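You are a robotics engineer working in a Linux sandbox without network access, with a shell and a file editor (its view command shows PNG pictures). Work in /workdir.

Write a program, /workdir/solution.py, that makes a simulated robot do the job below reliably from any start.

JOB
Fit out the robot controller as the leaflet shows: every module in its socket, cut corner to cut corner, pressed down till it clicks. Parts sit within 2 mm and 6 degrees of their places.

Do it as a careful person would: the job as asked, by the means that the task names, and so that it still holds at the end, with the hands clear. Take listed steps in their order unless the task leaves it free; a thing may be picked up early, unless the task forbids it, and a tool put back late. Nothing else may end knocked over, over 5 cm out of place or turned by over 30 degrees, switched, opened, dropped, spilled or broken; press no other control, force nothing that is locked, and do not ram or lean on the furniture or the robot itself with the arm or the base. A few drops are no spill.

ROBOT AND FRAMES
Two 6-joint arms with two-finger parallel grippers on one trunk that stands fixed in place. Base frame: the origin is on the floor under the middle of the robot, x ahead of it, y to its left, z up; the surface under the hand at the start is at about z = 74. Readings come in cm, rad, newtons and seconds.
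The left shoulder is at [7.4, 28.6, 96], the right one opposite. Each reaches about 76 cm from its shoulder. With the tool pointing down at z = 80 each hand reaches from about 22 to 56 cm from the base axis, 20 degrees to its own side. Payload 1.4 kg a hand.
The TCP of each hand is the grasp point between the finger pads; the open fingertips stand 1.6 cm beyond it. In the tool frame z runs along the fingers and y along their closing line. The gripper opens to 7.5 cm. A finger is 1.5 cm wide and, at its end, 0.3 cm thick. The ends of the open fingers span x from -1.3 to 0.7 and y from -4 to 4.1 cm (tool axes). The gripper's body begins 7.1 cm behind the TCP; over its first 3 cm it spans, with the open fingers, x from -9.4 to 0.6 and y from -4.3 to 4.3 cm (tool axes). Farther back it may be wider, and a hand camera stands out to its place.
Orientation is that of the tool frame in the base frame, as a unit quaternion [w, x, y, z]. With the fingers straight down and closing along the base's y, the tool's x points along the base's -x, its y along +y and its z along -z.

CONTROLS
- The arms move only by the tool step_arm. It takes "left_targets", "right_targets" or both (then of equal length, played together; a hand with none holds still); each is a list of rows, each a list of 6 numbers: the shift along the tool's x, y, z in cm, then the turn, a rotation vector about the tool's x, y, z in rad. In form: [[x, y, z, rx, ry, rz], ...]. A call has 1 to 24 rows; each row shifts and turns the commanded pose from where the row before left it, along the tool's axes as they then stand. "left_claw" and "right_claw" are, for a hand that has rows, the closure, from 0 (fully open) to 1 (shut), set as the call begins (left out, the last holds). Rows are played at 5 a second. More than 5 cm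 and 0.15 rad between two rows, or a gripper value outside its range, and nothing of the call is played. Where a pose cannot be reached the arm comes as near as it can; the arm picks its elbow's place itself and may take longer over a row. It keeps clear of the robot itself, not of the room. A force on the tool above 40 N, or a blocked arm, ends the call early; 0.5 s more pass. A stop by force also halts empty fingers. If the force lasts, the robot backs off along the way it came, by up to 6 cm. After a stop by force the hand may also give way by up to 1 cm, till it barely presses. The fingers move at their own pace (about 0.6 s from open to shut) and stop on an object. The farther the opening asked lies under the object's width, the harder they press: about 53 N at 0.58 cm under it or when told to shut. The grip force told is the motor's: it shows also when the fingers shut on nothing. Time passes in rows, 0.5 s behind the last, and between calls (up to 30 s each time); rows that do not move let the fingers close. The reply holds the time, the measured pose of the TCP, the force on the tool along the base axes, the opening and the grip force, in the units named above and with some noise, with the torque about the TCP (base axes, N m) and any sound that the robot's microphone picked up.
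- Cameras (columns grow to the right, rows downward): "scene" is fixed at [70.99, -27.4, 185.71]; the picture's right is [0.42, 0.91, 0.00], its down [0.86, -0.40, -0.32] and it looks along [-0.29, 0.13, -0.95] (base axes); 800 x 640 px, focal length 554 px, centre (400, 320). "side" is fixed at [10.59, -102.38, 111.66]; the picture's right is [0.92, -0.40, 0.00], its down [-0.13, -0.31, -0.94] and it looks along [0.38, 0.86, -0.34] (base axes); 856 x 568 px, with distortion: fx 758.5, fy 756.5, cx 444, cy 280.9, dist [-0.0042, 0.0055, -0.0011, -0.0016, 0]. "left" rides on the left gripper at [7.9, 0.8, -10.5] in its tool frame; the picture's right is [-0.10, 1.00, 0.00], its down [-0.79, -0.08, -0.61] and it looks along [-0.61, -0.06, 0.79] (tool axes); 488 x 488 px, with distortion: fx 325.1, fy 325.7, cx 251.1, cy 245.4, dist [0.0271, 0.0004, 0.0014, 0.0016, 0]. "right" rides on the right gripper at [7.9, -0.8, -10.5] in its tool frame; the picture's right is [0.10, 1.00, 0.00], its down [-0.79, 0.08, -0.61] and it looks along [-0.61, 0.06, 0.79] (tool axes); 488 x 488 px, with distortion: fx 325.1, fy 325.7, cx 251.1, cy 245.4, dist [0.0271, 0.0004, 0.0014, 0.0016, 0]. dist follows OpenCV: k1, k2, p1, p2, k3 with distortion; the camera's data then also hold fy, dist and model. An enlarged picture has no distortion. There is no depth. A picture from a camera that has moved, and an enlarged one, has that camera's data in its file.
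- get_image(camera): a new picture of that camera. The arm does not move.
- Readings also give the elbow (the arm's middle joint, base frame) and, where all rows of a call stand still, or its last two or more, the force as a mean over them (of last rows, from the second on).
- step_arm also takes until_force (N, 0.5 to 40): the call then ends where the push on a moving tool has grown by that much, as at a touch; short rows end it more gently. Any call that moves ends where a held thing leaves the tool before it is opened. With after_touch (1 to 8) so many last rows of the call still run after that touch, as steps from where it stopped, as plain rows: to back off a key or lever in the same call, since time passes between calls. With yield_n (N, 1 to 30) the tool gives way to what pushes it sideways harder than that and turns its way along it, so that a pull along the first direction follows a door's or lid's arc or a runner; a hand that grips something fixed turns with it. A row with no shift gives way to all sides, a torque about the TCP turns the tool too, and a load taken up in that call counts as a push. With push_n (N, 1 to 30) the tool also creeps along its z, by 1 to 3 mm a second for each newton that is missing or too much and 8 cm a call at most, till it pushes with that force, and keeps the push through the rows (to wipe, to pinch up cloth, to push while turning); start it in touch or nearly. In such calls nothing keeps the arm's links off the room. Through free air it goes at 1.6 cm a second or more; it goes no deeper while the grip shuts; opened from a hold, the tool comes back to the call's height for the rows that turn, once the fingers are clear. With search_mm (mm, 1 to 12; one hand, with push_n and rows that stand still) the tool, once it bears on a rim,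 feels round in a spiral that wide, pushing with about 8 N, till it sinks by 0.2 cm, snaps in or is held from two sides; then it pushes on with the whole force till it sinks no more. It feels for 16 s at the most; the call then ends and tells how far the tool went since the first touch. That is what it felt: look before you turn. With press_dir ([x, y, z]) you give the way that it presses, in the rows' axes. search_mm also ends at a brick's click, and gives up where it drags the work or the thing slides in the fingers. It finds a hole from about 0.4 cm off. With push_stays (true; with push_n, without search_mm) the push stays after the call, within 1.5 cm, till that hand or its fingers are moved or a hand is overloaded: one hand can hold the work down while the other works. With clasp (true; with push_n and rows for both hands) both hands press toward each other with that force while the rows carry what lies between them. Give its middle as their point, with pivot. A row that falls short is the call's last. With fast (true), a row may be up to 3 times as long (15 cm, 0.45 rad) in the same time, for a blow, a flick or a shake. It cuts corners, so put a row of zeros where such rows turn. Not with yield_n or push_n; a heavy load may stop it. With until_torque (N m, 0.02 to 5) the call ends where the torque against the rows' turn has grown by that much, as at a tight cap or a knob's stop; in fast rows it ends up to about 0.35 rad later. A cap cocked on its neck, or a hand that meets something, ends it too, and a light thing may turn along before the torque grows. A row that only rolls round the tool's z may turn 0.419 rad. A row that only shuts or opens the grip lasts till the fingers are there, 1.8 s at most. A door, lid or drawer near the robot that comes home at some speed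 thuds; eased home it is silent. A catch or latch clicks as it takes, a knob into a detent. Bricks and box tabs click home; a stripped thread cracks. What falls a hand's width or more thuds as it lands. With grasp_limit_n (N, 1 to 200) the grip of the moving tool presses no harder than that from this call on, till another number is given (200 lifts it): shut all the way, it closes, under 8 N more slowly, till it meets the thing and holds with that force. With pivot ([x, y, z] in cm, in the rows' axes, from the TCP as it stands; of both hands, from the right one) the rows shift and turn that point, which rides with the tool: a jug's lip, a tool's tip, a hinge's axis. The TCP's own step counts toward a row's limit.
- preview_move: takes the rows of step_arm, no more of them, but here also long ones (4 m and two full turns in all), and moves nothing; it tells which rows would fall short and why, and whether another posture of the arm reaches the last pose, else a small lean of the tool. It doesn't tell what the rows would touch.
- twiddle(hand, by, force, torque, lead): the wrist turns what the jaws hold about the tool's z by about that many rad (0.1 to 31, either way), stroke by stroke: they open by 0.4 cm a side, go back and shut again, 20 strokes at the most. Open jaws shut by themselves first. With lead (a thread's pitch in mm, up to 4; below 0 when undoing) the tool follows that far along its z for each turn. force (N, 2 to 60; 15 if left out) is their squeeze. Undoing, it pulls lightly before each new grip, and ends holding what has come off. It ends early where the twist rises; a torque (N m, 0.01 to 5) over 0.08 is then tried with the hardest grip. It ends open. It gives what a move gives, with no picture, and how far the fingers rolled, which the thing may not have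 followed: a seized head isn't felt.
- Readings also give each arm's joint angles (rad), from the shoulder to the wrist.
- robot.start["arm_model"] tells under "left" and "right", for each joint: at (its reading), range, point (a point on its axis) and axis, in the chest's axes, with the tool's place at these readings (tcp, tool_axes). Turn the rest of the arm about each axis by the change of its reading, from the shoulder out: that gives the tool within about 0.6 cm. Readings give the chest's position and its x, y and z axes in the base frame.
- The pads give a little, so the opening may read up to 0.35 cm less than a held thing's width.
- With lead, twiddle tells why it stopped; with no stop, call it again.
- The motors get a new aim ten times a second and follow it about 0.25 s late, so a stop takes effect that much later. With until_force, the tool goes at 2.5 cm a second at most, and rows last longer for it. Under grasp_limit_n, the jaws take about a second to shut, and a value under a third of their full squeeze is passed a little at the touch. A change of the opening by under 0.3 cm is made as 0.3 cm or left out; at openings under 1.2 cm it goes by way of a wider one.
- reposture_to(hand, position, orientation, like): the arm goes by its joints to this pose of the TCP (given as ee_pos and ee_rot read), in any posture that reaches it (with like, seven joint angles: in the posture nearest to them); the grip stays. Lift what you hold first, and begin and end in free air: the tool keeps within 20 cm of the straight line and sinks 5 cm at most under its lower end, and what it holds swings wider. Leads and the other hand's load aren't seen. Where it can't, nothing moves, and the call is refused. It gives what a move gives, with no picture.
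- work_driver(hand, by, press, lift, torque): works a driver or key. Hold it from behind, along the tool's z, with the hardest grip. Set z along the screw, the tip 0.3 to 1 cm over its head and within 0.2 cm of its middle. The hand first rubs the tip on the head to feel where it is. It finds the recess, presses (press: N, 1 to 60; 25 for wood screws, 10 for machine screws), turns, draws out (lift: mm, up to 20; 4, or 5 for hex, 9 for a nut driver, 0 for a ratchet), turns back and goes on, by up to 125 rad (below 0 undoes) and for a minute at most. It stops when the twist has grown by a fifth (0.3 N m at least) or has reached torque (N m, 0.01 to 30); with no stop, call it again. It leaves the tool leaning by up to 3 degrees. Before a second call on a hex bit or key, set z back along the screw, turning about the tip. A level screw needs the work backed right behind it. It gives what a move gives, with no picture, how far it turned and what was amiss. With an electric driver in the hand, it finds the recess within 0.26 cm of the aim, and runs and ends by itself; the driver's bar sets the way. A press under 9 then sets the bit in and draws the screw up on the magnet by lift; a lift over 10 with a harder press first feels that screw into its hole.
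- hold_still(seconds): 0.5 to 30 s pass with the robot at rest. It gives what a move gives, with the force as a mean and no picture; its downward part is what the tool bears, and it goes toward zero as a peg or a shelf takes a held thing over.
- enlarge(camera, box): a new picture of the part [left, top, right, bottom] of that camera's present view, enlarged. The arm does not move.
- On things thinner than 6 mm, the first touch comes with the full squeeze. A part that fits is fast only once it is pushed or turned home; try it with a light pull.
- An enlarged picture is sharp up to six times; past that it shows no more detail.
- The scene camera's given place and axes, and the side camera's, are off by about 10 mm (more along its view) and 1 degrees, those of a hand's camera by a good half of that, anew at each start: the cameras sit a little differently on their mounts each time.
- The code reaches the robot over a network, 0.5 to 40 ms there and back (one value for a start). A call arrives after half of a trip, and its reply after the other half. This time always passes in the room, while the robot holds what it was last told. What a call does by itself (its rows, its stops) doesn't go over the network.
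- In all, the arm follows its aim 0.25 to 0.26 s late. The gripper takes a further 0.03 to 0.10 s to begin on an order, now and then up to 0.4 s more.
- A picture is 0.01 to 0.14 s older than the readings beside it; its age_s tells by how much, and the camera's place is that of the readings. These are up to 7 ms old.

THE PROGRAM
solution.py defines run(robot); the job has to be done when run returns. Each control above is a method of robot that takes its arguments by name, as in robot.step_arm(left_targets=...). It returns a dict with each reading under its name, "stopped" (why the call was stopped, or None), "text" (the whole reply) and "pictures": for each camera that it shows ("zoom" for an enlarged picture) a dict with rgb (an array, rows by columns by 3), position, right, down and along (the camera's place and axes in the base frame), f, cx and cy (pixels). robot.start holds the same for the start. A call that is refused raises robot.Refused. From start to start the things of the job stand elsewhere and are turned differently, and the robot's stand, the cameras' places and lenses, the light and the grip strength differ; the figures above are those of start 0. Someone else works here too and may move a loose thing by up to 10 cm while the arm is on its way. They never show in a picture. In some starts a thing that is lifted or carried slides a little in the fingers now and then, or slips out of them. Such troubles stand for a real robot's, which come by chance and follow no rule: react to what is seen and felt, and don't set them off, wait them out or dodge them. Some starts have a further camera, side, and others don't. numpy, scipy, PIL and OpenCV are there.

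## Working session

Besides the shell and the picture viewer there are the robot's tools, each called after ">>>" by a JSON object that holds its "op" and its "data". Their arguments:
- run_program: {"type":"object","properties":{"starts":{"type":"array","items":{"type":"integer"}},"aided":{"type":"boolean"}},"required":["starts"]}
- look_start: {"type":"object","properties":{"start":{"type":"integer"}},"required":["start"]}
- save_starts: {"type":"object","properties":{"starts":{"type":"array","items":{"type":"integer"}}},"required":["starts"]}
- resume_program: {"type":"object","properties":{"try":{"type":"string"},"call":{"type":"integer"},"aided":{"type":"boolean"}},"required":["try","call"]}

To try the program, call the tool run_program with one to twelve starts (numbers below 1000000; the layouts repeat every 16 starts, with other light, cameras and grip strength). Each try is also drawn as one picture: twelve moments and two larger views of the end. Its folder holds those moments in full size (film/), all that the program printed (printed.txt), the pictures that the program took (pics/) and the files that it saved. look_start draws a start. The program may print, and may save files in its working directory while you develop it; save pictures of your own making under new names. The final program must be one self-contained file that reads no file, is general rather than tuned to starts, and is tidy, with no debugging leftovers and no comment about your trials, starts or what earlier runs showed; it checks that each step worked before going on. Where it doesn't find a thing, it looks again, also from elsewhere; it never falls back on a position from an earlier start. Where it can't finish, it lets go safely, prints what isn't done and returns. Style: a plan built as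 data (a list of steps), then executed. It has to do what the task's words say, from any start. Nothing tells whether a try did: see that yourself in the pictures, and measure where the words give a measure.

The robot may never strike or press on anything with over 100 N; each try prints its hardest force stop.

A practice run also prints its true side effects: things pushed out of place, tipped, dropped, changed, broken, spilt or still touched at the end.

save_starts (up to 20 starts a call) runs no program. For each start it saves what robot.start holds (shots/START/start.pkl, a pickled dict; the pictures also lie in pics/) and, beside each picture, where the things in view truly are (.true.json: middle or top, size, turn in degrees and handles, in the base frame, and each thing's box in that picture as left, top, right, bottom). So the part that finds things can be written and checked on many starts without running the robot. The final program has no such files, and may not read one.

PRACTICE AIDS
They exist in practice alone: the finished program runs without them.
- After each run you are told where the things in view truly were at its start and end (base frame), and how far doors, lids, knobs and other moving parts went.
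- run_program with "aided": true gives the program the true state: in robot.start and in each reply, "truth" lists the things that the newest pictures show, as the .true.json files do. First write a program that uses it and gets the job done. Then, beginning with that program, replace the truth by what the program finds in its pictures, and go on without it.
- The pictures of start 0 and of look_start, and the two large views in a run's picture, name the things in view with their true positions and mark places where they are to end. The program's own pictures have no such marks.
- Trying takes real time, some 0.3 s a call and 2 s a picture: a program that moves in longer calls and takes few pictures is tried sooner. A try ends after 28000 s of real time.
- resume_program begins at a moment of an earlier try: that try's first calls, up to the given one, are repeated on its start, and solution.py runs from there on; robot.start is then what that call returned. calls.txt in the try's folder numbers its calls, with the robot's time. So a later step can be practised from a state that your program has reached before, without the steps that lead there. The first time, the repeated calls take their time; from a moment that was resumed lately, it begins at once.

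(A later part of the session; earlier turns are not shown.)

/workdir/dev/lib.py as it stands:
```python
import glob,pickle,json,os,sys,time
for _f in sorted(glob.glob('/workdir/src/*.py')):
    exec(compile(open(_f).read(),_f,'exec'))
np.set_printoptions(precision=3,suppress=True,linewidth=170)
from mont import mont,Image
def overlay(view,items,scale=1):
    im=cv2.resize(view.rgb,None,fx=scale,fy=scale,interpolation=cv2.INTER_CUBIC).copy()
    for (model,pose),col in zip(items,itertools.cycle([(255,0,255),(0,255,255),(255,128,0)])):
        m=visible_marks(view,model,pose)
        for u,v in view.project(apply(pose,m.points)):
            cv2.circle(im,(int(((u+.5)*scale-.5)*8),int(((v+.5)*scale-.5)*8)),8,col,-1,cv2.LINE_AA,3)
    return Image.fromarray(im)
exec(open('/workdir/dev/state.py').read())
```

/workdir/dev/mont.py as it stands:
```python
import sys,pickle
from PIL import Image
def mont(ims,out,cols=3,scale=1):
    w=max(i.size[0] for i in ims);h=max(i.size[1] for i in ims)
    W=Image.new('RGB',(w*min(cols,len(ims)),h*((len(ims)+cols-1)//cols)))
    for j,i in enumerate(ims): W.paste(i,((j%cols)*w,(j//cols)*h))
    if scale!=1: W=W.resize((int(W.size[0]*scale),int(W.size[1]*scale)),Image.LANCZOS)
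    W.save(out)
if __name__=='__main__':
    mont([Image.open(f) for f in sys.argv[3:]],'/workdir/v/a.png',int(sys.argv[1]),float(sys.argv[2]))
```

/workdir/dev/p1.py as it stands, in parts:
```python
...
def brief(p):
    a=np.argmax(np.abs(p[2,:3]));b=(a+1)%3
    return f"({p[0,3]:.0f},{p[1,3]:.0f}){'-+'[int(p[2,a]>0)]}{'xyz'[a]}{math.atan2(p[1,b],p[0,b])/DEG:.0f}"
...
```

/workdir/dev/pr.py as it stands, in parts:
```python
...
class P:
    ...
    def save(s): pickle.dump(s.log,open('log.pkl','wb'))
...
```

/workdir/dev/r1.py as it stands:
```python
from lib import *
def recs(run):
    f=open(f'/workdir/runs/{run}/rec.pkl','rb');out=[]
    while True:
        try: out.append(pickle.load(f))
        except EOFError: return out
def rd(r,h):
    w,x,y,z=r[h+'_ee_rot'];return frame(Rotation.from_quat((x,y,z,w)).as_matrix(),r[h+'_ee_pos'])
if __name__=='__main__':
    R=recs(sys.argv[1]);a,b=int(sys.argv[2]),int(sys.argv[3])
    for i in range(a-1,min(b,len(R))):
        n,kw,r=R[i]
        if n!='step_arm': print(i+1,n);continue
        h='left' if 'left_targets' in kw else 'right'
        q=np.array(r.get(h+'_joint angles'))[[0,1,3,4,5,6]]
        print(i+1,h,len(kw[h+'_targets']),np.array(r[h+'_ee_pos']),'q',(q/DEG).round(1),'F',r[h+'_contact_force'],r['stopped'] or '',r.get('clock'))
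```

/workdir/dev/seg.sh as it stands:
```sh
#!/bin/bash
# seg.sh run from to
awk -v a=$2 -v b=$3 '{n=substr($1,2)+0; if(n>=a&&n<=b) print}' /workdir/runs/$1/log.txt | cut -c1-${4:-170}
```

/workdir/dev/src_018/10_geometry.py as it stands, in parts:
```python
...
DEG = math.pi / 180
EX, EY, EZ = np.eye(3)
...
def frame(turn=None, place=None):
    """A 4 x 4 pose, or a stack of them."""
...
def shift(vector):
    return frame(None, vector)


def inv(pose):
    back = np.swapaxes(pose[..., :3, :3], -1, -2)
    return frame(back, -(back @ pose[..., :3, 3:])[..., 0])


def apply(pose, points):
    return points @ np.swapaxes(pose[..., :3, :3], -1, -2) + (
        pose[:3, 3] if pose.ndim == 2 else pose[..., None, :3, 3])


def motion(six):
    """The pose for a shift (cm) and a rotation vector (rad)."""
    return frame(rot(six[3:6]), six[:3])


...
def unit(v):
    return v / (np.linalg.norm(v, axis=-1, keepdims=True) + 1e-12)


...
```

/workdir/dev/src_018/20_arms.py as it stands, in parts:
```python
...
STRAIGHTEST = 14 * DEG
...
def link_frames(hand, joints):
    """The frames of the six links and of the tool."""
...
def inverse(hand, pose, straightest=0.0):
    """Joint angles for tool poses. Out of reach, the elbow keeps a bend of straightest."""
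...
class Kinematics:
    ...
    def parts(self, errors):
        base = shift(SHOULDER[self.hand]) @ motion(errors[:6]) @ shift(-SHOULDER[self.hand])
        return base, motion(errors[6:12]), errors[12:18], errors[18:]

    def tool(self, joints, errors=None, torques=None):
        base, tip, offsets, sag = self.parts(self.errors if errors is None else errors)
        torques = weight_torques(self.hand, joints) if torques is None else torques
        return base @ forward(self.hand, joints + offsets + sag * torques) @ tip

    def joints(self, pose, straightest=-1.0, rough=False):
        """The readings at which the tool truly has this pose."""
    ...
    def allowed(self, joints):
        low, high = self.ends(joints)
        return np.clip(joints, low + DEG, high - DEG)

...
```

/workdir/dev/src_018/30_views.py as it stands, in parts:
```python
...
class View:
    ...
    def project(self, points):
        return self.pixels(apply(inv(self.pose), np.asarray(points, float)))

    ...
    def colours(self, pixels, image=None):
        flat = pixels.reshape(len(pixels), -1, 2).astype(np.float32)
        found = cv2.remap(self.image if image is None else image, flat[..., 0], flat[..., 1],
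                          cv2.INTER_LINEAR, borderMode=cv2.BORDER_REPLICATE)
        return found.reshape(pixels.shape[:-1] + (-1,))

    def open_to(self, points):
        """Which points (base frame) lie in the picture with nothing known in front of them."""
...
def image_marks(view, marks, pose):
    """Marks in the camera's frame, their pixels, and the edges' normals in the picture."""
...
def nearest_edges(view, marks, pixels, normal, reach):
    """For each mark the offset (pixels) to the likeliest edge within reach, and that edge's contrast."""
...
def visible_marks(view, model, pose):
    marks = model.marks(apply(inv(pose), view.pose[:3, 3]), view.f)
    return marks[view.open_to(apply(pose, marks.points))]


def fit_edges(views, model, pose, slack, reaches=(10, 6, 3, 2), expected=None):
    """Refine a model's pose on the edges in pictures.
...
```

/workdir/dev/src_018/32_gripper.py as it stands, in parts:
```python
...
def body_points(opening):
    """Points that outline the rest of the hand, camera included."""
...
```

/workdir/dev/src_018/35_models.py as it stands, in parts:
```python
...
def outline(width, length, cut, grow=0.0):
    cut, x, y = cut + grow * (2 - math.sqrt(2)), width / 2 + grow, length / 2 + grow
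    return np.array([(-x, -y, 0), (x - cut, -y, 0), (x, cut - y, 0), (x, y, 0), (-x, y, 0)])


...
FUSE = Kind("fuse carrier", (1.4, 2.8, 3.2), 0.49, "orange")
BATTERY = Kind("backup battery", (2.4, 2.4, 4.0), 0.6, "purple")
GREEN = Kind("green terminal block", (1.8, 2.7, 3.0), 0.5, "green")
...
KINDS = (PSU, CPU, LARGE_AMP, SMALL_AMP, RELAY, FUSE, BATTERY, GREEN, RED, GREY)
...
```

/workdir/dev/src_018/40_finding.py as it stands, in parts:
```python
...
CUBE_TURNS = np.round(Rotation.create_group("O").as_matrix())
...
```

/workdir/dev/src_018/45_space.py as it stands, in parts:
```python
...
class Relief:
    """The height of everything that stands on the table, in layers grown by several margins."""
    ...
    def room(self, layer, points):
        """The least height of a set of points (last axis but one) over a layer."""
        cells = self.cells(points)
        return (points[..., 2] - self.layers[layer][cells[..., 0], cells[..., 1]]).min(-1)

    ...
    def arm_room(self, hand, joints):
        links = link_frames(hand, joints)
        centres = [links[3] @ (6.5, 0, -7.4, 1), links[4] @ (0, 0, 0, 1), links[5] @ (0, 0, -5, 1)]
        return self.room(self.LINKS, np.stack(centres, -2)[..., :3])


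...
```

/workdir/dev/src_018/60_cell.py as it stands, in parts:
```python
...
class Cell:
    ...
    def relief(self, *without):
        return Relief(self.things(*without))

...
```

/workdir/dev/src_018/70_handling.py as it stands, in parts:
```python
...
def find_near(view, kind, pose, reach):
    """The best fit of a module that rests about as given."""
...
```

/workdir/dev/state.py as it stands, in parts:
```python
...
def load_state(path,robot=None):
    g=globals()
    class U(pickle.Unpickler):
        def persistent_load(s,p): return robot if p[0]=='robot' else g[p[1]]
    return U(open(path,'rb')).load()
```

```bash
cd /workdir/dev; cat > a3.py <<'E'
from r1 import *
R=recs('018_start12')
for i in (314,320):
    n,kw,r=R[i];print(n,r['text'][:900])
def track(R,i):
    n,kw,r=R[i];h='left' if 'left_targets' in kw else 'right'
    j=i-1
    while h+'_ee_pos' not in R[j][2]: j-=1
    p=rd(R[j][2],h)
    for k,row in enumerate(kw[h+'_targets']):
        p=p@motion(np.array(row));q=inverse(h,p);L=link_frames(h,q)
        print(k+1,p[:3,3].round(1),(q/DEG).round(0),'j4',L[3][:3,3].round(1),'j5',L[4][:3,3].round(1))
track(R,314);track(R,320)
E
python a3.py
```

```text
step_arm clock: 413.6
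left_ee_pos: [35.75, 8.59, 89.87]
left_ee_rot: [0.452, 0.166, 0.873, -0.081]
left_contact_force: [1.8, 0.4, 6.8]
left_ft_torque: [0.45, 1.17, -0.25]
left_opening: 7.5
left_grip_force: 0.0
left_joint angles: [0.735, -0.082, 0.0, 2.517, -0.215, 1.871, 0.209]
left_elbow: [5.91, 30.1, 122.28]
right_ee_pos: [6.09, -52.19, 100.89]
right_ee_rot: [-0.002, 0.707, 0.707, -0.001]
right_contact_force: [-0.9, -0.4, -0.4]
right_ft_torque: [-0.03, -0.02, -0.01]
right_opening: 7.5
right_grip_force: 0.1
right_joint angles: [-1.564, -0.017, 0.0, 1.728, 1.433, 1.576, 0.005]
right_elbow: [6.01, -31.5, 122.4]
left joints allow a turn about the tool's z of: [2.443, -1.745]
chest position: [-0.01, -0.01, 96.01]
chest axes: [[1.0, -0.0001, 0.0001], [0.0001, 1.0, -0.0001], [-0.0001, 0.0001, 1.0]]
stops so far: 1, the hardest at 65 N
stopped in row 12 (left hand): the force on the tool passed its lim
step_arm clock: 429.2
left_ee_pos: [5.97, 52.06, 101.05]
left_ee_rot: [0.001, -0.705, 0.709, 0.001]
left_contact_force: [-0.2, 0.4, 0.5]
left_ft_torque: [0.02, 0.0, -0.01]
left_opening: 7.5
left_grip_force: 0.1
left_joint angles: [-1.571, -0.028, 0.0, 1.73, 1.435, 1.571, -0.005]
left_elbow: [5.98, 31.3, 122.4]
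right_ee_pos: [32.13, 10.27, 85.85]
right_ee_rot: [0.422, 0.15, 0.894, -0.015]
right_contact_force: [-0.3, 0.7, -0.3]
right_ft_torque: [-0.02, 0.04, -0.01]
right_opening: 7.5
right_grip_force: 0.2
right_joint angles: [1.199, 0.728, 0.0, 1.431, 0.782, 2.426, 1.44]
right_elbow: [13.09, -11.8, 115.7]
right hand out of reach, approached as far as the arm can: row 14 (row 14: the arm would meet the robot's body; short by 1.9 cm and 0.0 rad)
right joints allow a turn about the tool's z of: [0.524, -0.175]
chest position: [-0.0, -0.01, 96.01]
chest axes: [[1.0, 0.0, 0.0], [0.0, 1.0, 0.0], [0.0, 0.
1 [60.5 15.1 84.3] [16. 65. 36. 56. 97. 14.] j4 [ 55.1  15.5 108.1] j5 [ 57.8  14.7 101.3]
2 [58.5 12.4 85.9] [20. 56. 51. 48. 99. 15.] j4 [ 52.   13.2 109.5] j5 [ 55.   12.1 102.8]
3 [55.7 10.4 87.2] [ 24.  46.  66.  40. 101.  16.] j4 [ 48.2  11.6 110.4] j5 [ 51.4  10.2 103.9]
4 [52.4  9.  88.1] [ 27.  38.  80.  33. 102.  16.] j4 [ 44.   10.7 110.9] j5 [ 47.3   9.  104.5]
5 [48.8  8.3 88.5] [ 30.  29.  93.  26. 104.  17.] j4 [ 39.6  10.5 111. ] j5 [ 43.    8.6 104.7]
6 [45.1  8.1 88.5] [ 33.  21. 106.  19. 105.  17.] j4 [ 35.2  11.  110.6] j5 [ 38.6   8.7 104.5]
7 [41.4  8.5 88.3] [ 36.  14. 117.  13. 106.  18.] j4 [ 30.9  12.  109.9] j5 [ 34.4   9.4 103.9]
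8 [37.8  9.3 87.7] [ 39.   7. 129.   7. 107.  18.] j4 [ 26.7  13.4 108.9] j5 [ 30.3  10.6 103.1]
9 [34.5 10.3 86.8] [ 41.   0. 139.   1. 109.  19.] j4 [ 23.   15.1 107.7] j5 [ 26.6  12.  102. ]
10 [34.1 10.5 85.2] [ 41.   2. 142.  -4. 109.  19.] j4 [ 22.6  15.3 106. ] j5 [ 26.1  12.2 100.3]
11 [34.1 10.5 83.2] [ 42.   6. 144. -10. 109.  19.] j4 [ 22.6  15.3 104.1] j5 [26.1 12.2 98.4]
12 [34.1 10.5 81.3] [ 42.  10. 146. -16. 109.  19.] j4 [ 22.5  15.4 102.1] j5 [26.1 12.2 96.4]
13 [34.  10.5 79.3] [ 42.  15. 147. -21. 109.  19.] j4 [ 22.5  15.4 100.1] j5 [26.  12.2 94.5]
14 [34.  10.5 78.3] [ 42.  17. 148. -25. 109.  19.] j4 [22.5 15.4 99.1] j5 [26.  12.2 93.4]
15 [34.  10.5 77.8] [ 42.  19. 148. -26. 109.  19.] j4 [22.4 15.4 98.6] j5 [26.  12.2 92.9]
1 [ 45.6 -21.8  92.7] [ 21.  27.  84.  61. 124.  58.] j4 [ 42.7 -16.2 116.1] j5 [ 43.6 -15.9 108.7]
2 [ 45.6 -18.1  92.3] [ 26.  29.  83.  60. 126.  60.] j4 [ 41.7 -12.6 115.5] j5 [ 42.6 -12.2 108.2]
3 [ 45.2 -14.4  91.9] [ 31.  30.  82.  59. 127.  63.] j4 [ 40.4  -9.2 115. ] j5 [ 41.3  -8.6 107.6]
4 [ 44.5 -10.7  91.5] [ 36.  31.  82.  58. 129.  66.] j4 [ 38.7  -5.9 114.4] j5 [ 39.6  -5.2 107.1]
5 [43.5 -7.1 91.2] [ 42.  33.  81.  57. 131.  68.] j4 [ 36.8  -2.8 113.8] j5 [ 37.7  -2.  106.5]
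6 [42.1 -3.7 90.8] [ 47.  34.  80.  56. 132.  71.] j4 [ 34.6   0.1 113.3] j5 [ 35.5   1.  106. ]
7 [40.4 -0.3 90.5] [ 51.  35.  80.  55. 134.  74.] j4 [ 32.2   2.8 112.7] j5 [ 33.    3.8 105.4]
8 [38.5  2.8 90.2] [ 56.  36.  79.  54. 135.  76.] j4 [ 29.5   5.2 112.1] j5 [ 30.3   6.4 104.9]
9 [36.3  5.9 89.9] [ 61.  38.  78.  53. 137.  79.] j4 [ 26.7   7.4 111.6] j5 [ 27.4   8.6 104.3]
10 [33.8  8.7 89.6] [ 66.  39.  78.  52. 138.  81.] j4 [ 23.7   9.3 111. ] j5 [ 24.3  10.6 103.7]
11 [32.4 10.1 89.4] [ 68.  39.  77.  52. 139.  83.] j4 [ 22.   10.3 110.7] j5 [ 22.6  11.6 103.4]
12 [32.2 10.3 87.7] [ 69.  41.  80.  49. 139.  83.] j4 [ 21.8  10.4 109. ] j5 [ 22.3  11.8 101.7]
13 [32.2 10.3 85.7] [ 69.  42.  82.  45. 139.  83.] j4 [ 21.8  10.4 107. ] j5 [22.3 11.8 99.7]
14 [32.2 10.3 83.7] [ 69.  44.  84.  41. 139.  83.] j4 [ 21.8  10.4 105. ] j5 [22.3 11.8 97.8]
15 [32.1 10.3 81.8] [ 69.  46.  85.  38. 139.  83.] j4 [ 21.8  10.4 103.1] j5 [22.3 11.8 95.8]
16 [32.1 10.3 80.7] [ 69.  47.  86.  36. 139.  83.] j4 [ 21.7  10.4 102. ] j5 [22.3 11.8 94.7]
17 [32.1 10.3 80.2] [ 69.  47.  86.  36. 139.  83.] j4 [ 21.7  10.4 101.5] j5 [22.3 11.8 94.2]
```

```bash
cd /workdir; python dev/mont.py 2 1 start0/pics/000_side.png start0/pics/000_scene.png
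```

```text
(no output)
```

View /workdir/v/a.png

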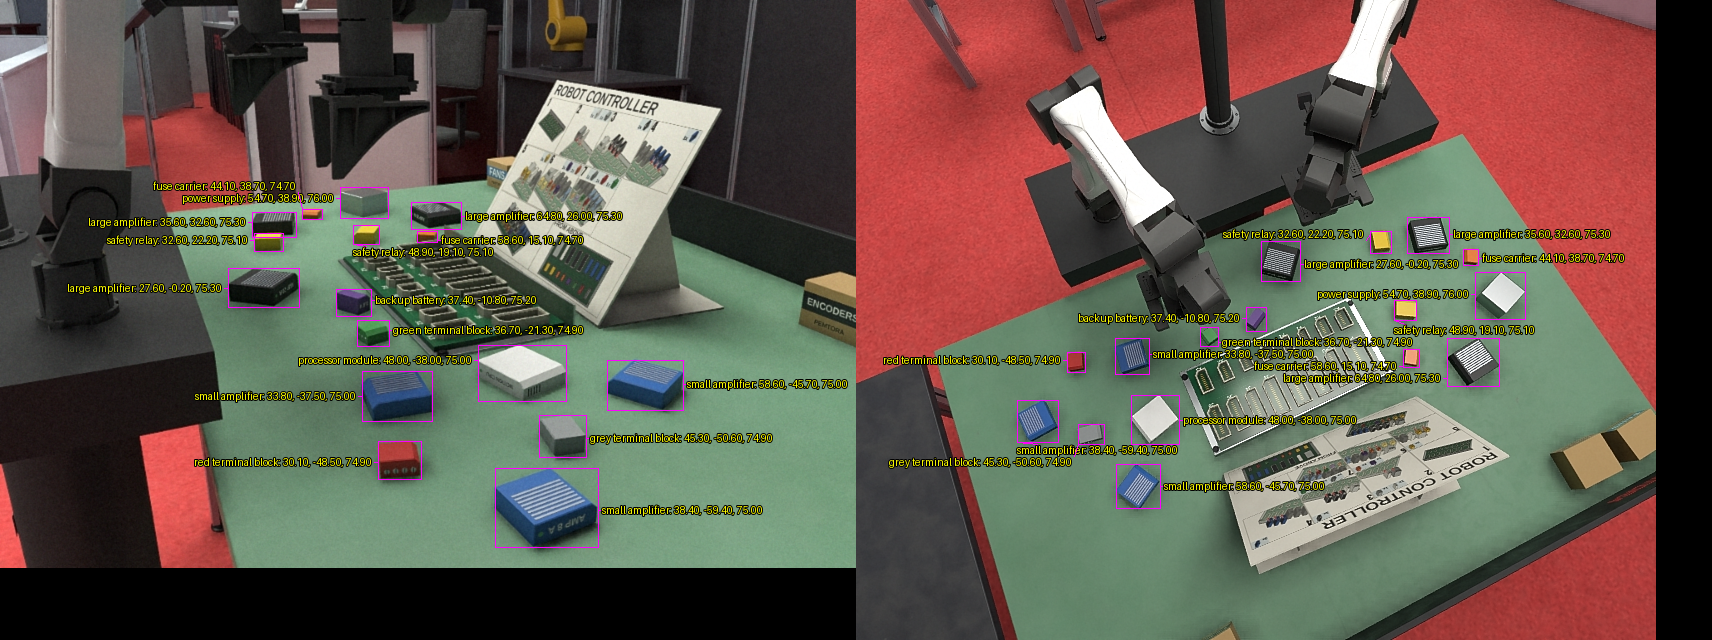

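```bash
cd /workdir/dev; cat > a4.py <<'E'
from r1 import *
R=recs('018_start12');j=load_state('/workdir/runs/018_start12/state/314.pkl');c=j.cell;H=c.hands['left']
print(c.robot_place[:3,3],H.kinematics.errors[:6],H.kinematics.errors[6:12],H.kinematics.errors[12:18]/DEG, 'mount',H.mount[:3,3])
n,kw,r=R[314];p=H.aim
base=H.kinematics.parts(H.kinematics.errors)[0]
for k,row in enumerate(kw['left_targets']):
    p=p@motion(np.array(row));q=inverse('left',p);t=H.kinematics.tool(q);b=apply(inv(base)@t,body_points(7.5));i=b[:,0].argmin()
    if k>6: print(k+1,t[:3,3].round(1),'min x pt (arm base frame)',b[i].round(1),'cam',apply(inv(base)@t,np.array([8.9,0,-11.8])).round(1))
# closest approaches in all runs (nominal readings + calibrated)
import collections
for run in sorted(glob.glob('/workdir/runs/018_*')):
    run=os.path.basename(run);R=recs(run);st=sorted(glob.glob(f'/workdir/runs/{run}/state/*.pkl'),key=lambda s:int(os.path.basename(s)[:-4]))[-1];c=load_state(st).cell;out=[]
    for i,(n,kw,r) in enumerate(R):
        if n!='step_arm': continue
        h='left' if 'left_targets' in kw else 'right';H=c.hands[h];base=H.kinematics.parts(H.kinematics.errors)[0]
        b=apply(inv(base)@H.kinematics.tool(inverse(h,rd(r,h))),body_points(7.5));b=b[(b[:,2]<87)&(np.abs(b[:,1])<43)]
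        if len(b): k=b[:,0].argmin();out.append((round(b[k,0],1),i+1,b[k,1:].round(0).tolist()))
    print(run,sorted(out)[:1],c.robot_place[:2,3].round(1),[H.kinematics.errors[:2].round(1) for H in c.hands.values()])
E
python a4.py
```

```text
[-1.449 -0.83   0.   ] [-4.582 -0.143  0.252  0.005 -0.003 -0.001] [-0.008 -0.099  0.16   0.001 -0.002  0.001] [ 0.153  0.283 -1.646 -5.654  1.648  0.275] mount [  8.163   0.367 -10.873]
8 [35.7  7.7 89.8] min x pt (arm base frame) [24.5  9.9 91.9] cam [25.9 11.  90.9]
9 [32.4  8.6 89.1] min x pt (arm base frame) [21.2 11.3 90.7] cam [22.6 12.4 89.7]
10 [32.   8.8 87.4] min x pt (arm base frame) [20.8 11.5 88.9] cam [22.3 12.5 88. ]
11 [32.   8.8 85.4] min x pt (arm base frame) [20.8 11.5 86.9] cam [22.3 12.5 86. ]
12 [32.   8.8 83.4] min x pt (arm base frame) [20.8 11.5 84.9] cam [22.3 12.5 84. ]
13 [32.   8.8 81.4] min x pt (arm base frame) [20.8 11.4 82.9] cam [22.3 12.5 81.9]
14 [32.   8.8 80.3] min x pt (arm base frame) [20.8 11.4 81.8] cam [22.3 12.5 80.8]
15 [32.   8.8 79.8] min x pt (arm base frame) [20.8 11.4 81.3] cam [22.3 12.5 80.3]
018_start11 [(np.float64(17.9), 226, [10.0, 81.0])] [0.7 0.5] [array([1.7, 1.5]), array([1.7, 0.2])]
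018_start12 [(np.float64(15.9), 321, [12.0, 85.0])] [-1.4 -0.8] [array([-4.7, -0.1]), array([ 0.4, -0.5])]
018_start13 [(np.float64(17.4), 371, [-20.0, 81.0])] [ 1.8 -1.6] [array([ 2.2, -2.4]), array([ 0.7, -2.1])]
018_start14 [(np.float64(16.8), 1305, [-11.0, 84.0])] [0.1 0.1] [array([-1.1,  1.1]), array([1.5, 0.9])]
018_start15 [(np.float64(18.3), 773, [10.0, 80.0])] [ 0.4 -1.3] [array([ 0.2, -1.8]), array([ 1.5, -1.3])]
018_start2 [(np.float64(19.5), 236, [26.0, 86.0])] [3.3 0.1] [array([ 4.2, -0.8]), array([ 2.9, -0.1])]
018_start3 [(np.float64(16.7), 537, [-3.0, 81.0])] [-1.1 -1.4] [array([-1.1, -2. ]), array([-0.2, -1.8])]
018_start4 [(np.float64(16.7), 820, [36.0, 84.0])] [1.1 0.8] [array([1.7, 0.3]), array([-0.4,  0.5])]
018_start5 [(np.float64(15.7), 191, [-26.0, 84.0])] [-1.1  0.5] [array([-2.1,  0.5]), array([0.6, 0.9])]
018_start6 [(np.float64(17.0), 457, [-1.0, 85.0])] [ 3.5 -0.3] [array([ 4.6, -1.1]), array([ 4.4, -0.7])]
018_start7 [(np.float64(18.9), 922, [3.0, 82.0])] [-0.   0.7] [array([0.4, 0.8]), array([0. , 0.7])]
018_start9 [(np.float64(18.1), 1328, [16.0, 81.0])] [ 0.8 -1. ] [array([-0.2, -0.2]), array([ 1.7, -0.4])]
```

```bash
cd /workdir/dev; cat > a5.py <<'E'
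from r1 import *
j=load_state('/workdir/runs/018_start7/state/912.pkl');c=j.cell;H=c.hands['right'];K=H.kinematics
goal=H.shunned[-1];start=K.tool(inverse('right',H.aim));relief=c.relief();points=H.outline(H.opening)
print(brief(start),brief(goal),K.joints(start)/DEG,K.joints(goal)/DEG)
def readings(poses): return K.allowed(K.joints(poses, STRAIGHTEST))
def rising(pose, extra):
    lift = max(0.0, 0.3 - relief.room(Relief.WIDE, apply(pose, points))) + extra
    return readings(shift(np.linspace(0, min(lift, 30), int(lift) + 2)[:, None] * EZ) @ pose)
part = np.linspace(0, 1, 60)[1:-1, None]
for extra in (0,2,4,7,11,15):
    up, down = rising(start, extra), rising(goal, extra)[::-1]
    across = up[-1] * (1 - part) + down[0] * part;way=np.vstack([up,across,down])
    print(extra,len(up),len(down),relief.room(Relief.WIDE, apply(K.tool(across), points)).min(),[relief.arm_room('right',w).min().round(1) for w in (up,across,down)],np.abs(np.diff(way,axis=0)).max().round(2),(up[-1]/DEG).round(0))
L=link_frames('right',K.joints(start));print([l[:3,3].round(1) for l in L])
E
python a5.py; cd ..; dev/seg.sh 018_start7 440 500 150 | head -50
```

```text
(33.0,1.0,77.64)-z/35 yaw-29 (34.4,-0.3,80.51)-x/35 yaw120 [ 67.     49.002  96.453  38.855 123.247 -84.   ] [ 50.839  23.01  142.359 -39.074 105.152  11.704]
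0 8 2 -4.033512110747381 [np.float64(-2.3), np.float64(8.2), np.float64(9.5)] 0.03 [ 67.  40.  94.  50. 123. -84.]
2 10 4 -1.8328930048996028 [np.float64(-2.3), np.float64(10.4), np.float64(9.5)] 0.03 [ 67.  38.  93.  53. 123. -84.]
4 12 6 0.3653251558184394 [np.float64(-2.3), np.float64(12.6), np.float64(9.5)] 0.04 [ 67.  36.  91.  57. 123. -84.]
7 15 9 3.64566336501818 [np.float64(-2.3), np.float64(15.9), np.float64(9.5)] 0.04 [ 67.  33.  88.  63. 123. -84.]
11 19 13 7.896244934081807 [np.float64(-2.3), np.float64(20.2), np.float64(9.5)] 0.04 [ 67.  31.  82.  71. 123. -85.]
15 23 17 12.166497638138324 [np.float64(-2.3), np.float64(24.4), np.float64(9.5)] 0.05 [ 66.  30.  75.  79. 123. -85.]
[array([  6., -30.,  96.]), array([  6.8, -28.2,  96. ]), array([ 14.6,  -9.8, 113.3]), array([21.9,  7.5, 96.5]), array([21.7,  7. , 89.2]), array([21.7,  7. , 89.2]), array([33. ,  0.8, 77.7])]
[440 570]   grip 7.5 7.5 F [ 1.  -0.1  0.7] lag -0.02
[442 572]   near large amplifier 0.95 206 (29.0,20.9,75.38)+x/0 yaw-180 off [-0.14  0.15  0.08] 0.1 doubt 0.018 0.4s
[443 572] PLAN right large amplifier (29.0,20.9,75.30)+x/0 yaw-180 y40 -> J3 q [ 58.82  48.63 101.35 -16.75  65.02 -22.85]
[449 590]   near large amplifier 0.89 182 (28.9,21.1,75.42)+x/0 yaw-180 off [-0.12  0.14  0.12] 0.3 doubt 0.024 0.4s
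[452 593]   sink [ 0.07  0.11 -0.1 ] 0.5 lag 0.21
[453 593]   near large amplifier 0.92 182 (28.9,21.1,75.41)+x/0 yaw-180 off [ 0.01  0.01 -0.  ] 0.1 doubt 0.022 0.3s
[454 594]   sink [-0.03  0.01  0.05] 0.2 lag 0.1
[458 597]   sink [-0.02 -0.05 -0.13] 0.3 lag 0.26
[460 600]   grip 0 7.15 F [ 1.1 -0.5  1.1] lag 0.27
[462 601]   held large amplifier 0.59 145 off [-0.11  0.   -0.11] [-0.09 -3.25  0.12] y 0.0 doubt 0.069 0.2s
[466 611]   held large amplifier 0.83 144 off [ 0.03 -0.01 -0.01] [ 0.18  0.15 -0.13] y -0.01 doubt 0.054 0.3s
[467 612]   sink [-0.15 -0.11 -0.35] 0.7 lag -1.03
[468 612]   board 0.79 272 [ 0.05  0.02 -0.01  0.    0.07 -0.07]
[469 612]   held large amplifier 0.84 144 off [ 0.01  0.   -0.  ] [-0.24  0.16  0.08] y -0.01 doubt 0.052 0.3s
[471 614]   sink [-0.01  0.04 -0.05] 0.3 lag -0.95
[473 617]   push [-0. -0. -4.] off [0.12 0.15 1.01] F [-1.6 -0.4  4.4]
[474 618]   push [-0. -0. -7.] off [0.05 0.12 0.85] F [-1.  -1.2  7.7]
[475 619]   push [ -0.  -0. -10.] off [-0.01  0.1   0.75] F [-0.6 -0.8 10.9]
[476 621]   push [0. 0. 0.] off [0.04 0.23 0.41] F [ 1.3 -0.8 -1.3]
[476 621]   PRESS outside
[478 623]   sink [-0.01 -0.09 -0.19] 0.4 lag -1.25
[479 623]   board 0.83 250 [-0.09 -0.08 -0.    0.04  0.04  0.1 ]
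[480 623]   held large amplifier 0.86 144 off [-0.01  0.   -0.01] [-0.01 -0.12 -0.02] y -0.0 doubt 0.052 0.2s
[484 627]   sink [ 0.02 -0.02  0.06] 0.3 lag -1.06
[486 630]   push [-0. -0. -4.] off [0.16 0.08 0.99] F [-2.5 -0.1  3.8]
[487 631]   push [-0. -0. -7.] off [ 0.17 -0.02  0.88] F [ 0.4 -1.3  7.7]
[488 632]   push [ -0.  -0. -10.] off [ 0.1  -0.03  0.75] F [-0.3 -1.7 10.4]
[489 634]   push [0. 0. 0.] off [0.14 0.19 0.42] F [-2.5 -0.4 -0.6]
[489 634]   PRESS outside
[491 636]   sink [ 0.06 -0.05 -0.23] 0.4 lag -1.38
[492 636]   board 0.85 247 [-0.07 -0.03  0.03  0.03  0.01  0.07]
[493 636]   held large amplifier 0.85 145 off [ 0.02  0.01 -0.02] [-0.04  0.11  0.04] y 0.0 doubt 0.054 0.2s
[498 640]   sink [-0.04 -0.01 -0.1 ] 0.1 lag -0.8
[500 643]   push [-0. -0. -4.] off [-0.08  0.13  0.97] F [ 0.5 -3.9  6.6]
```

```bash
cd /workdir/dev; cat > b0.py <<'E'
# index of near cases with their fitted pose
from lib import *
out=[]
for run in sorted(glob.glob('/workdir/runs/018_*')):
    for f in sorted(glob.glob(run+'/cases/*_near.pkl')):
        n=int(os.path.basename(f)[:4])
        if run.endswith('start5') and n>1118: continue
        if run.endswith('start11') and n>260: continue
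        view,kind,pose,reach=load_state(f)[:4]
        eye=apply(inv(pose),view.pose[:3,3])
        out.append((f,kind.name,unit(eye),np.linalg.norm(eye)))
pickle.dump(out,open('near_index.pkl','wb'));print(len(out))
E
python b0.py; cat > b1.py <<'E'
from lib import *
I=pickle.load(open('near_index.pkl','rb'));ims=[]
for sign in (1,-1):
  for k in KINDS:
    c=sorted([e for e in I if e[1]==k.name],key=lambda e:-sign*e[2][2])[0]
    view,kind,pose,reach=load_state(c[0])[:4];p=view.project(pose[:3,3]);r=view.f*kind.body.radius/c[3]*1.15
    im=Image.fromarray(view.rgb).crop((p[0]-r,p[1]-r,p[0]+r,p[1]+r)).resize((300,300));im.save(f'/tmp/k{len(ims)}.png');ims.append(f'/tmp/k{len(ims)}.png')
os.system('cd /workdir; python dev/mont.py 5 1 '+' '.join(ims))
E
python b1.py
```

```text
979
```

View /workdir/v/a.png

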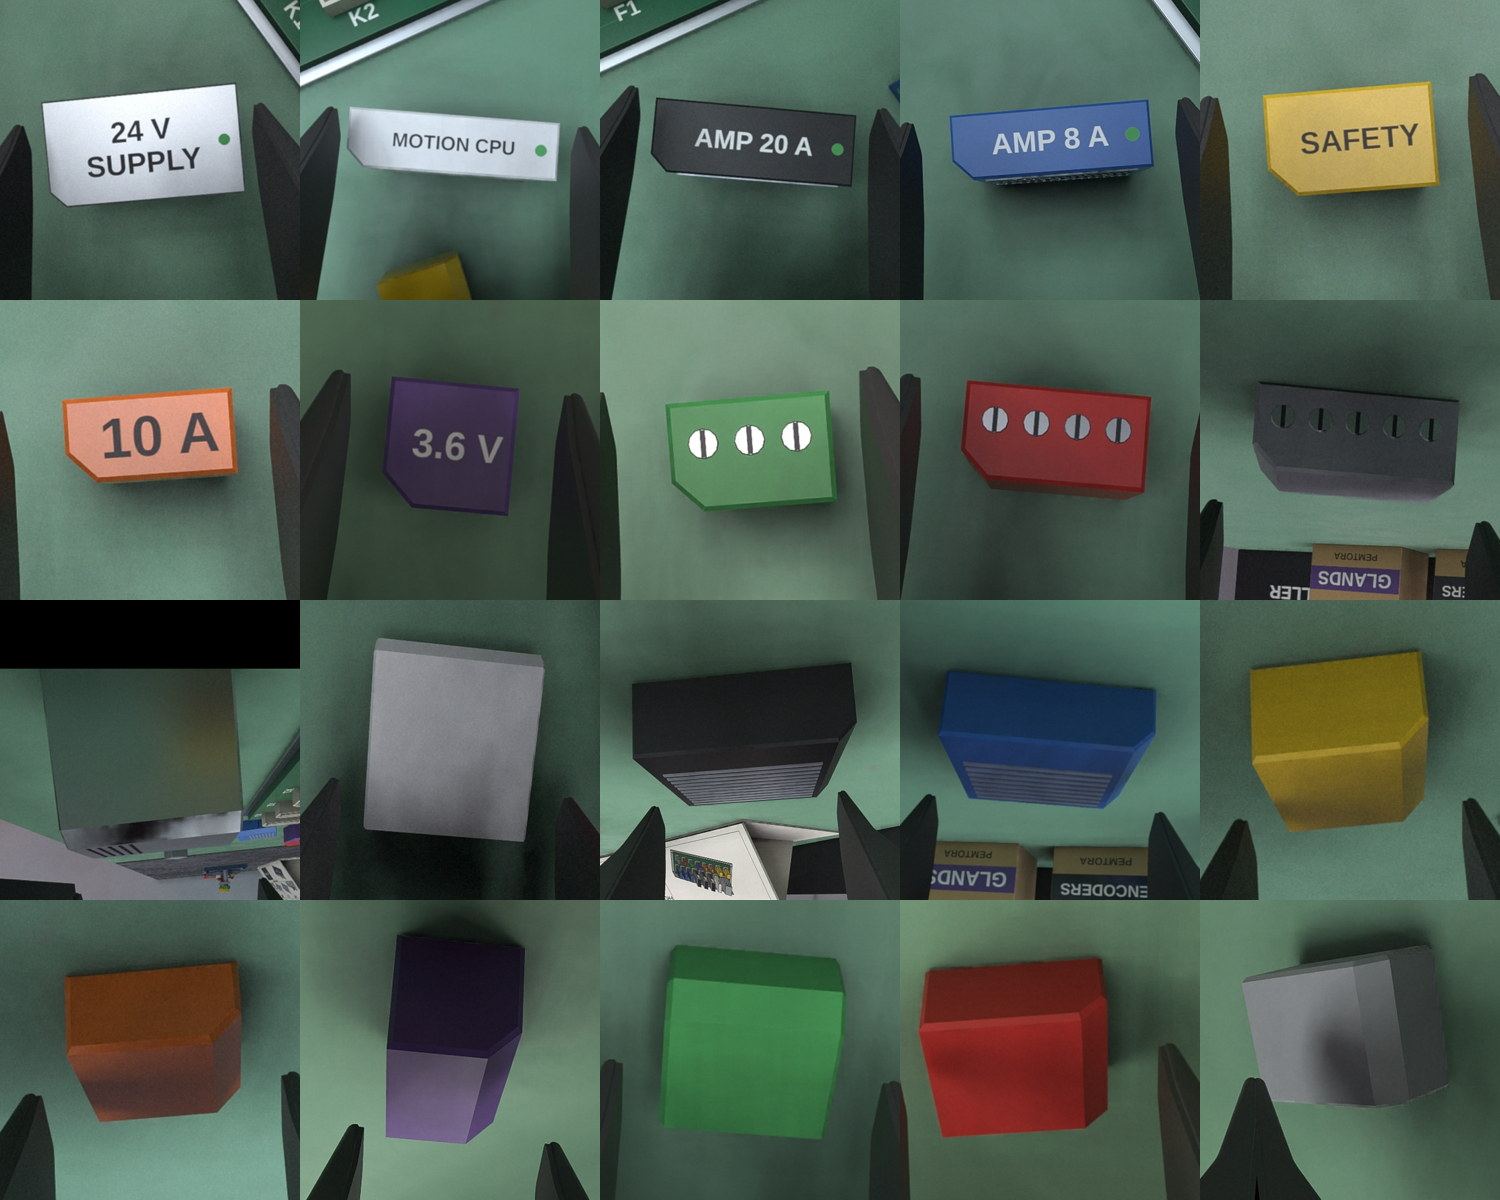

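```bash
cd /workdir/dev; cat > b2.py <<'E'
from lib import *
I=pickle.load(open('near_index.pkl','rb'))
def tally(view,kind,pose):
    marks=visible_marks(view,kind,pose)
    if len(marks)<4: return np.zeros((0,4))
    seen,pixels,normal=image_marks(view,marks,pose);miss,strength=nearest_edges(view,marks,pixels,normal,2)
    tang=unit(marks.ways-np.sum(marks.ways*unit(apply(inv(pose),view.pose[:3,3])-marks.points),1,keepdims=True)*0)
    sight=unit(apply(inv(pose),view.pose[:3,3])-marks.points);fore=np.linalg.norm(np.cross(marks.ways,sight),axis=1)
    return np.column_stack([marks.weights,miss,strength,fore])
def busy(view,kind,pose,end):
    grid=np.stack(np.meshgrid(np.linspace(-0.28,0.2,9),np.linspace(-0.3,0.36,25),[0.5*end]),-1)[:,:,0]*kind.size
    pts=apply(pose,grid.reshape(-1,3));facing=end*unit(apply(inv(pose),view.pose[:3,3])-end*kind.size[2]/2*EZ)[2]
    if facing<0.05: return facing,0,0
    op=view.open_to(pts).mean()
    g=np.log(view.colours(view.project(pts)[:,None])[:,0].mean(-1)+14).reshape(25,9)
    return facing,op,np.abs(np.diff(g,2,0)).mean()
out=[]
for f,name,d,far in I[::1]:
    view,kind,pose,reach=load_state(f)[:4]
    fit=find_near(view,kind,pose,min(reach,0.6))
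    if fit.support<0.45: continue
    rows=[]
    for turn in CUBE_TURNS:
        if np.abs(np.abs(turn)@kind.size-kind.size).max()<0.9:
            p=fit.pose@frame(turn);g=fit_edges([view],kind,p,(0.3,0.3,0.3,0.03,0.03,0.03),(8,6,4,3,2))
            rows.append((turn,g.support,tally(view,kind,g.pose),busy(view,kind,g.pose,1),busy(view,kind,g.pose,-1),g.pose))
    out.append((f,name,d,rows))
pickle.dump(out,open('flips.pkl','wb'))
E
time python b2.py; cat > b3.py <<'E'
from lib import *
D=pickle.load(open('flips.pkl','rb'))
def ev(t,base,lo=0.015,hi=0.06,fore=True,sig=1.0):
    w,miss,s,fo=t.T;w=w*(fo if fore else 1);a=np.clip((s-lo)/hi,0,1)*np.exp(-0.5*(miss/sig)**2);return np.sum(w*(a-base)),w.sum()
def report(name,f):
    m=[]
    for fn,kn,d,rows in D:
        sc=[(np.allclose(r[0],np.eye(3)),f(r),r[0]) for r in rows]
        right=[s for ok,s,_ in sc if ok][0]
        alt=[s for ok,s,t in sc if not ok and not(kn=='backup battery' and np.allclose(t@[1,-1,0],[1,-1,0]))]
        m.append((right-max(alt))/abs(right+1e-9))
    m=np.array(m);print(name,'wrong %.3f'%(m<0).mean(),'pct1,5,25,50',np.percentile(m,[1,5,25,50]).round(3))
report('support',lambda r:r[1])
for base in (0,0.2,0.35,0.5):
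    for fore in (0,1): report(f'sum base{base} fore{fore}',lambda r:ev(r[2],base,fore=fore)[0])
for lo,hi in ((0.01,0.03),(0.02,0.03),(0.02,0.1),(0.005,0.02)): report(f'lo{lo} hi{hi}',lambda r:ev(r[2],0.35,lo,hi)[0])
for sig in (0.6,1.5): report(f'sig{sig}',lambda r:ev(r[2],0.35,sig=sig)[0])
for k in KINDS:
    for e,idx in (('head',3),('foot',4)):
        b=np.array([r[idx] for fn,kn,d,rows in D if kn==k.name for r in rows if np.allclose(r[0],np.eye(3))]);b=b[(b[:,0]>0.25)&(b[:,1]>0.9)]
        print(k.name[:12],e,len(b),np.percentile(b[:,2],[0,10,50,90,100]) if len(b) else '',end=' | ')
    print()
E
python b3.py
```

```text
support wrong 0.029 pct1,5,25,50 [-0.04   0.017  0.098  0.166]
sum base0 fore0 wrong 0.023 pct1,5,25,50 [-0.062  0.065  0.158  0.206]
sum base0 fore1 wrong 0.015 pct1,5,25,50 [-0.016  0.064  0.143  0.194]
sum base0.2 fore0 wrong 0.021 pct1,5,25,50 [-0.061  0.083  0.193  0.251]
sum base0.2 fore1 wrong 0.013 pct1,5,25,50 [-0.006  0.085  0.172  0.234]
sum base0.35 fore0 wrong 0.018 pct1,5,25,50 [-0.084  0.095  0.231  0.307]
sum base0.35 fore1 wrong 0.014 pct1,5,25,50 [-0.016  0.102  0.209  0.283]
sum base0.5 fore0 wrong 0.022 pct1,5,25,50 [-0.134  0.11   0.293  0.405]
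sum base0.5 fore1 wrong 0.017 pct1,5,25,50 [-0.05   0.126  0.275  0.365]
lo0.01 hi0.03 wrong 0.016 pct1,5,25,50 [-0.025  0.082  0.185  0.263]
lo0.02 hi0.03 wrong 0.015 pct1,5,25,50 [-0.015  0.099  0.205  0.283]
lo0.02 hi0.1 wrong 0.020 pct1,5,25,50 [-0.024  0.099  0.215  0.289]
lo0.005 hi0.02 wrong 0.025 pct1,5,25,50 [-0.1    0.051  0.161  0.227]
sig0.6 wrong 0.023 pct1,5,25,50 [-0.214  0.082  0.234  0.312]
sig1.5 wrong 0.009 pct1,5,25,50 [0.    0.098 0.196 0.263]
power supply head 64 [0.182 0.255 0.358 0.598 0.728] | power supply foot 0  | 
processor mo head 32 [0.172 0.299 0.336 0.429 0.465] | processor mo foot 0  | 
large amplif head 102 [0.306 0.335 0.466 0.533 0.573] | large amplif foot 9 [0.032 0.032 0.034 0.043 0.044] | 
small amplif head 77 [0.05  0.356 0.439 0.499 0.523] | small amplif foot 6 [0.016 0.017 0.019 0.027 0.033] | 
safety relay head 77 [0.19  0.213 0.258 0.282 0.299] | safety relay foot 7 [0.009 0.013 0.024 0.027 0.027] | 
fuse carrier head 46 [0.304 0.355 0.42  0.449 0.455] | fuse carrier foot 3 [0.025 0.025 0.025 0.028 0.029] | 
backup batte head 35 [0.138 0.154 0.198 0.239 0.248] | backup batte foot 3 [0.014 0.014 0.015 0.023 0.025] | 
green termin head 43 [0.143 0.168 0.212 0.28  0.355] | green termin foot 0  | 
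red terminal head 21 [0.187 0.242 0.35  0.392 0.402] | red terminal foot 3 [0.016 0.016 0.016 0.018 0.018] | 
grey termina head 18 [0.162 0.163 0.181 0.252 0.254] | grey termina foot 0  | 
real	6m41.985s
user	6m29.971s
sys	0m12.000s
```

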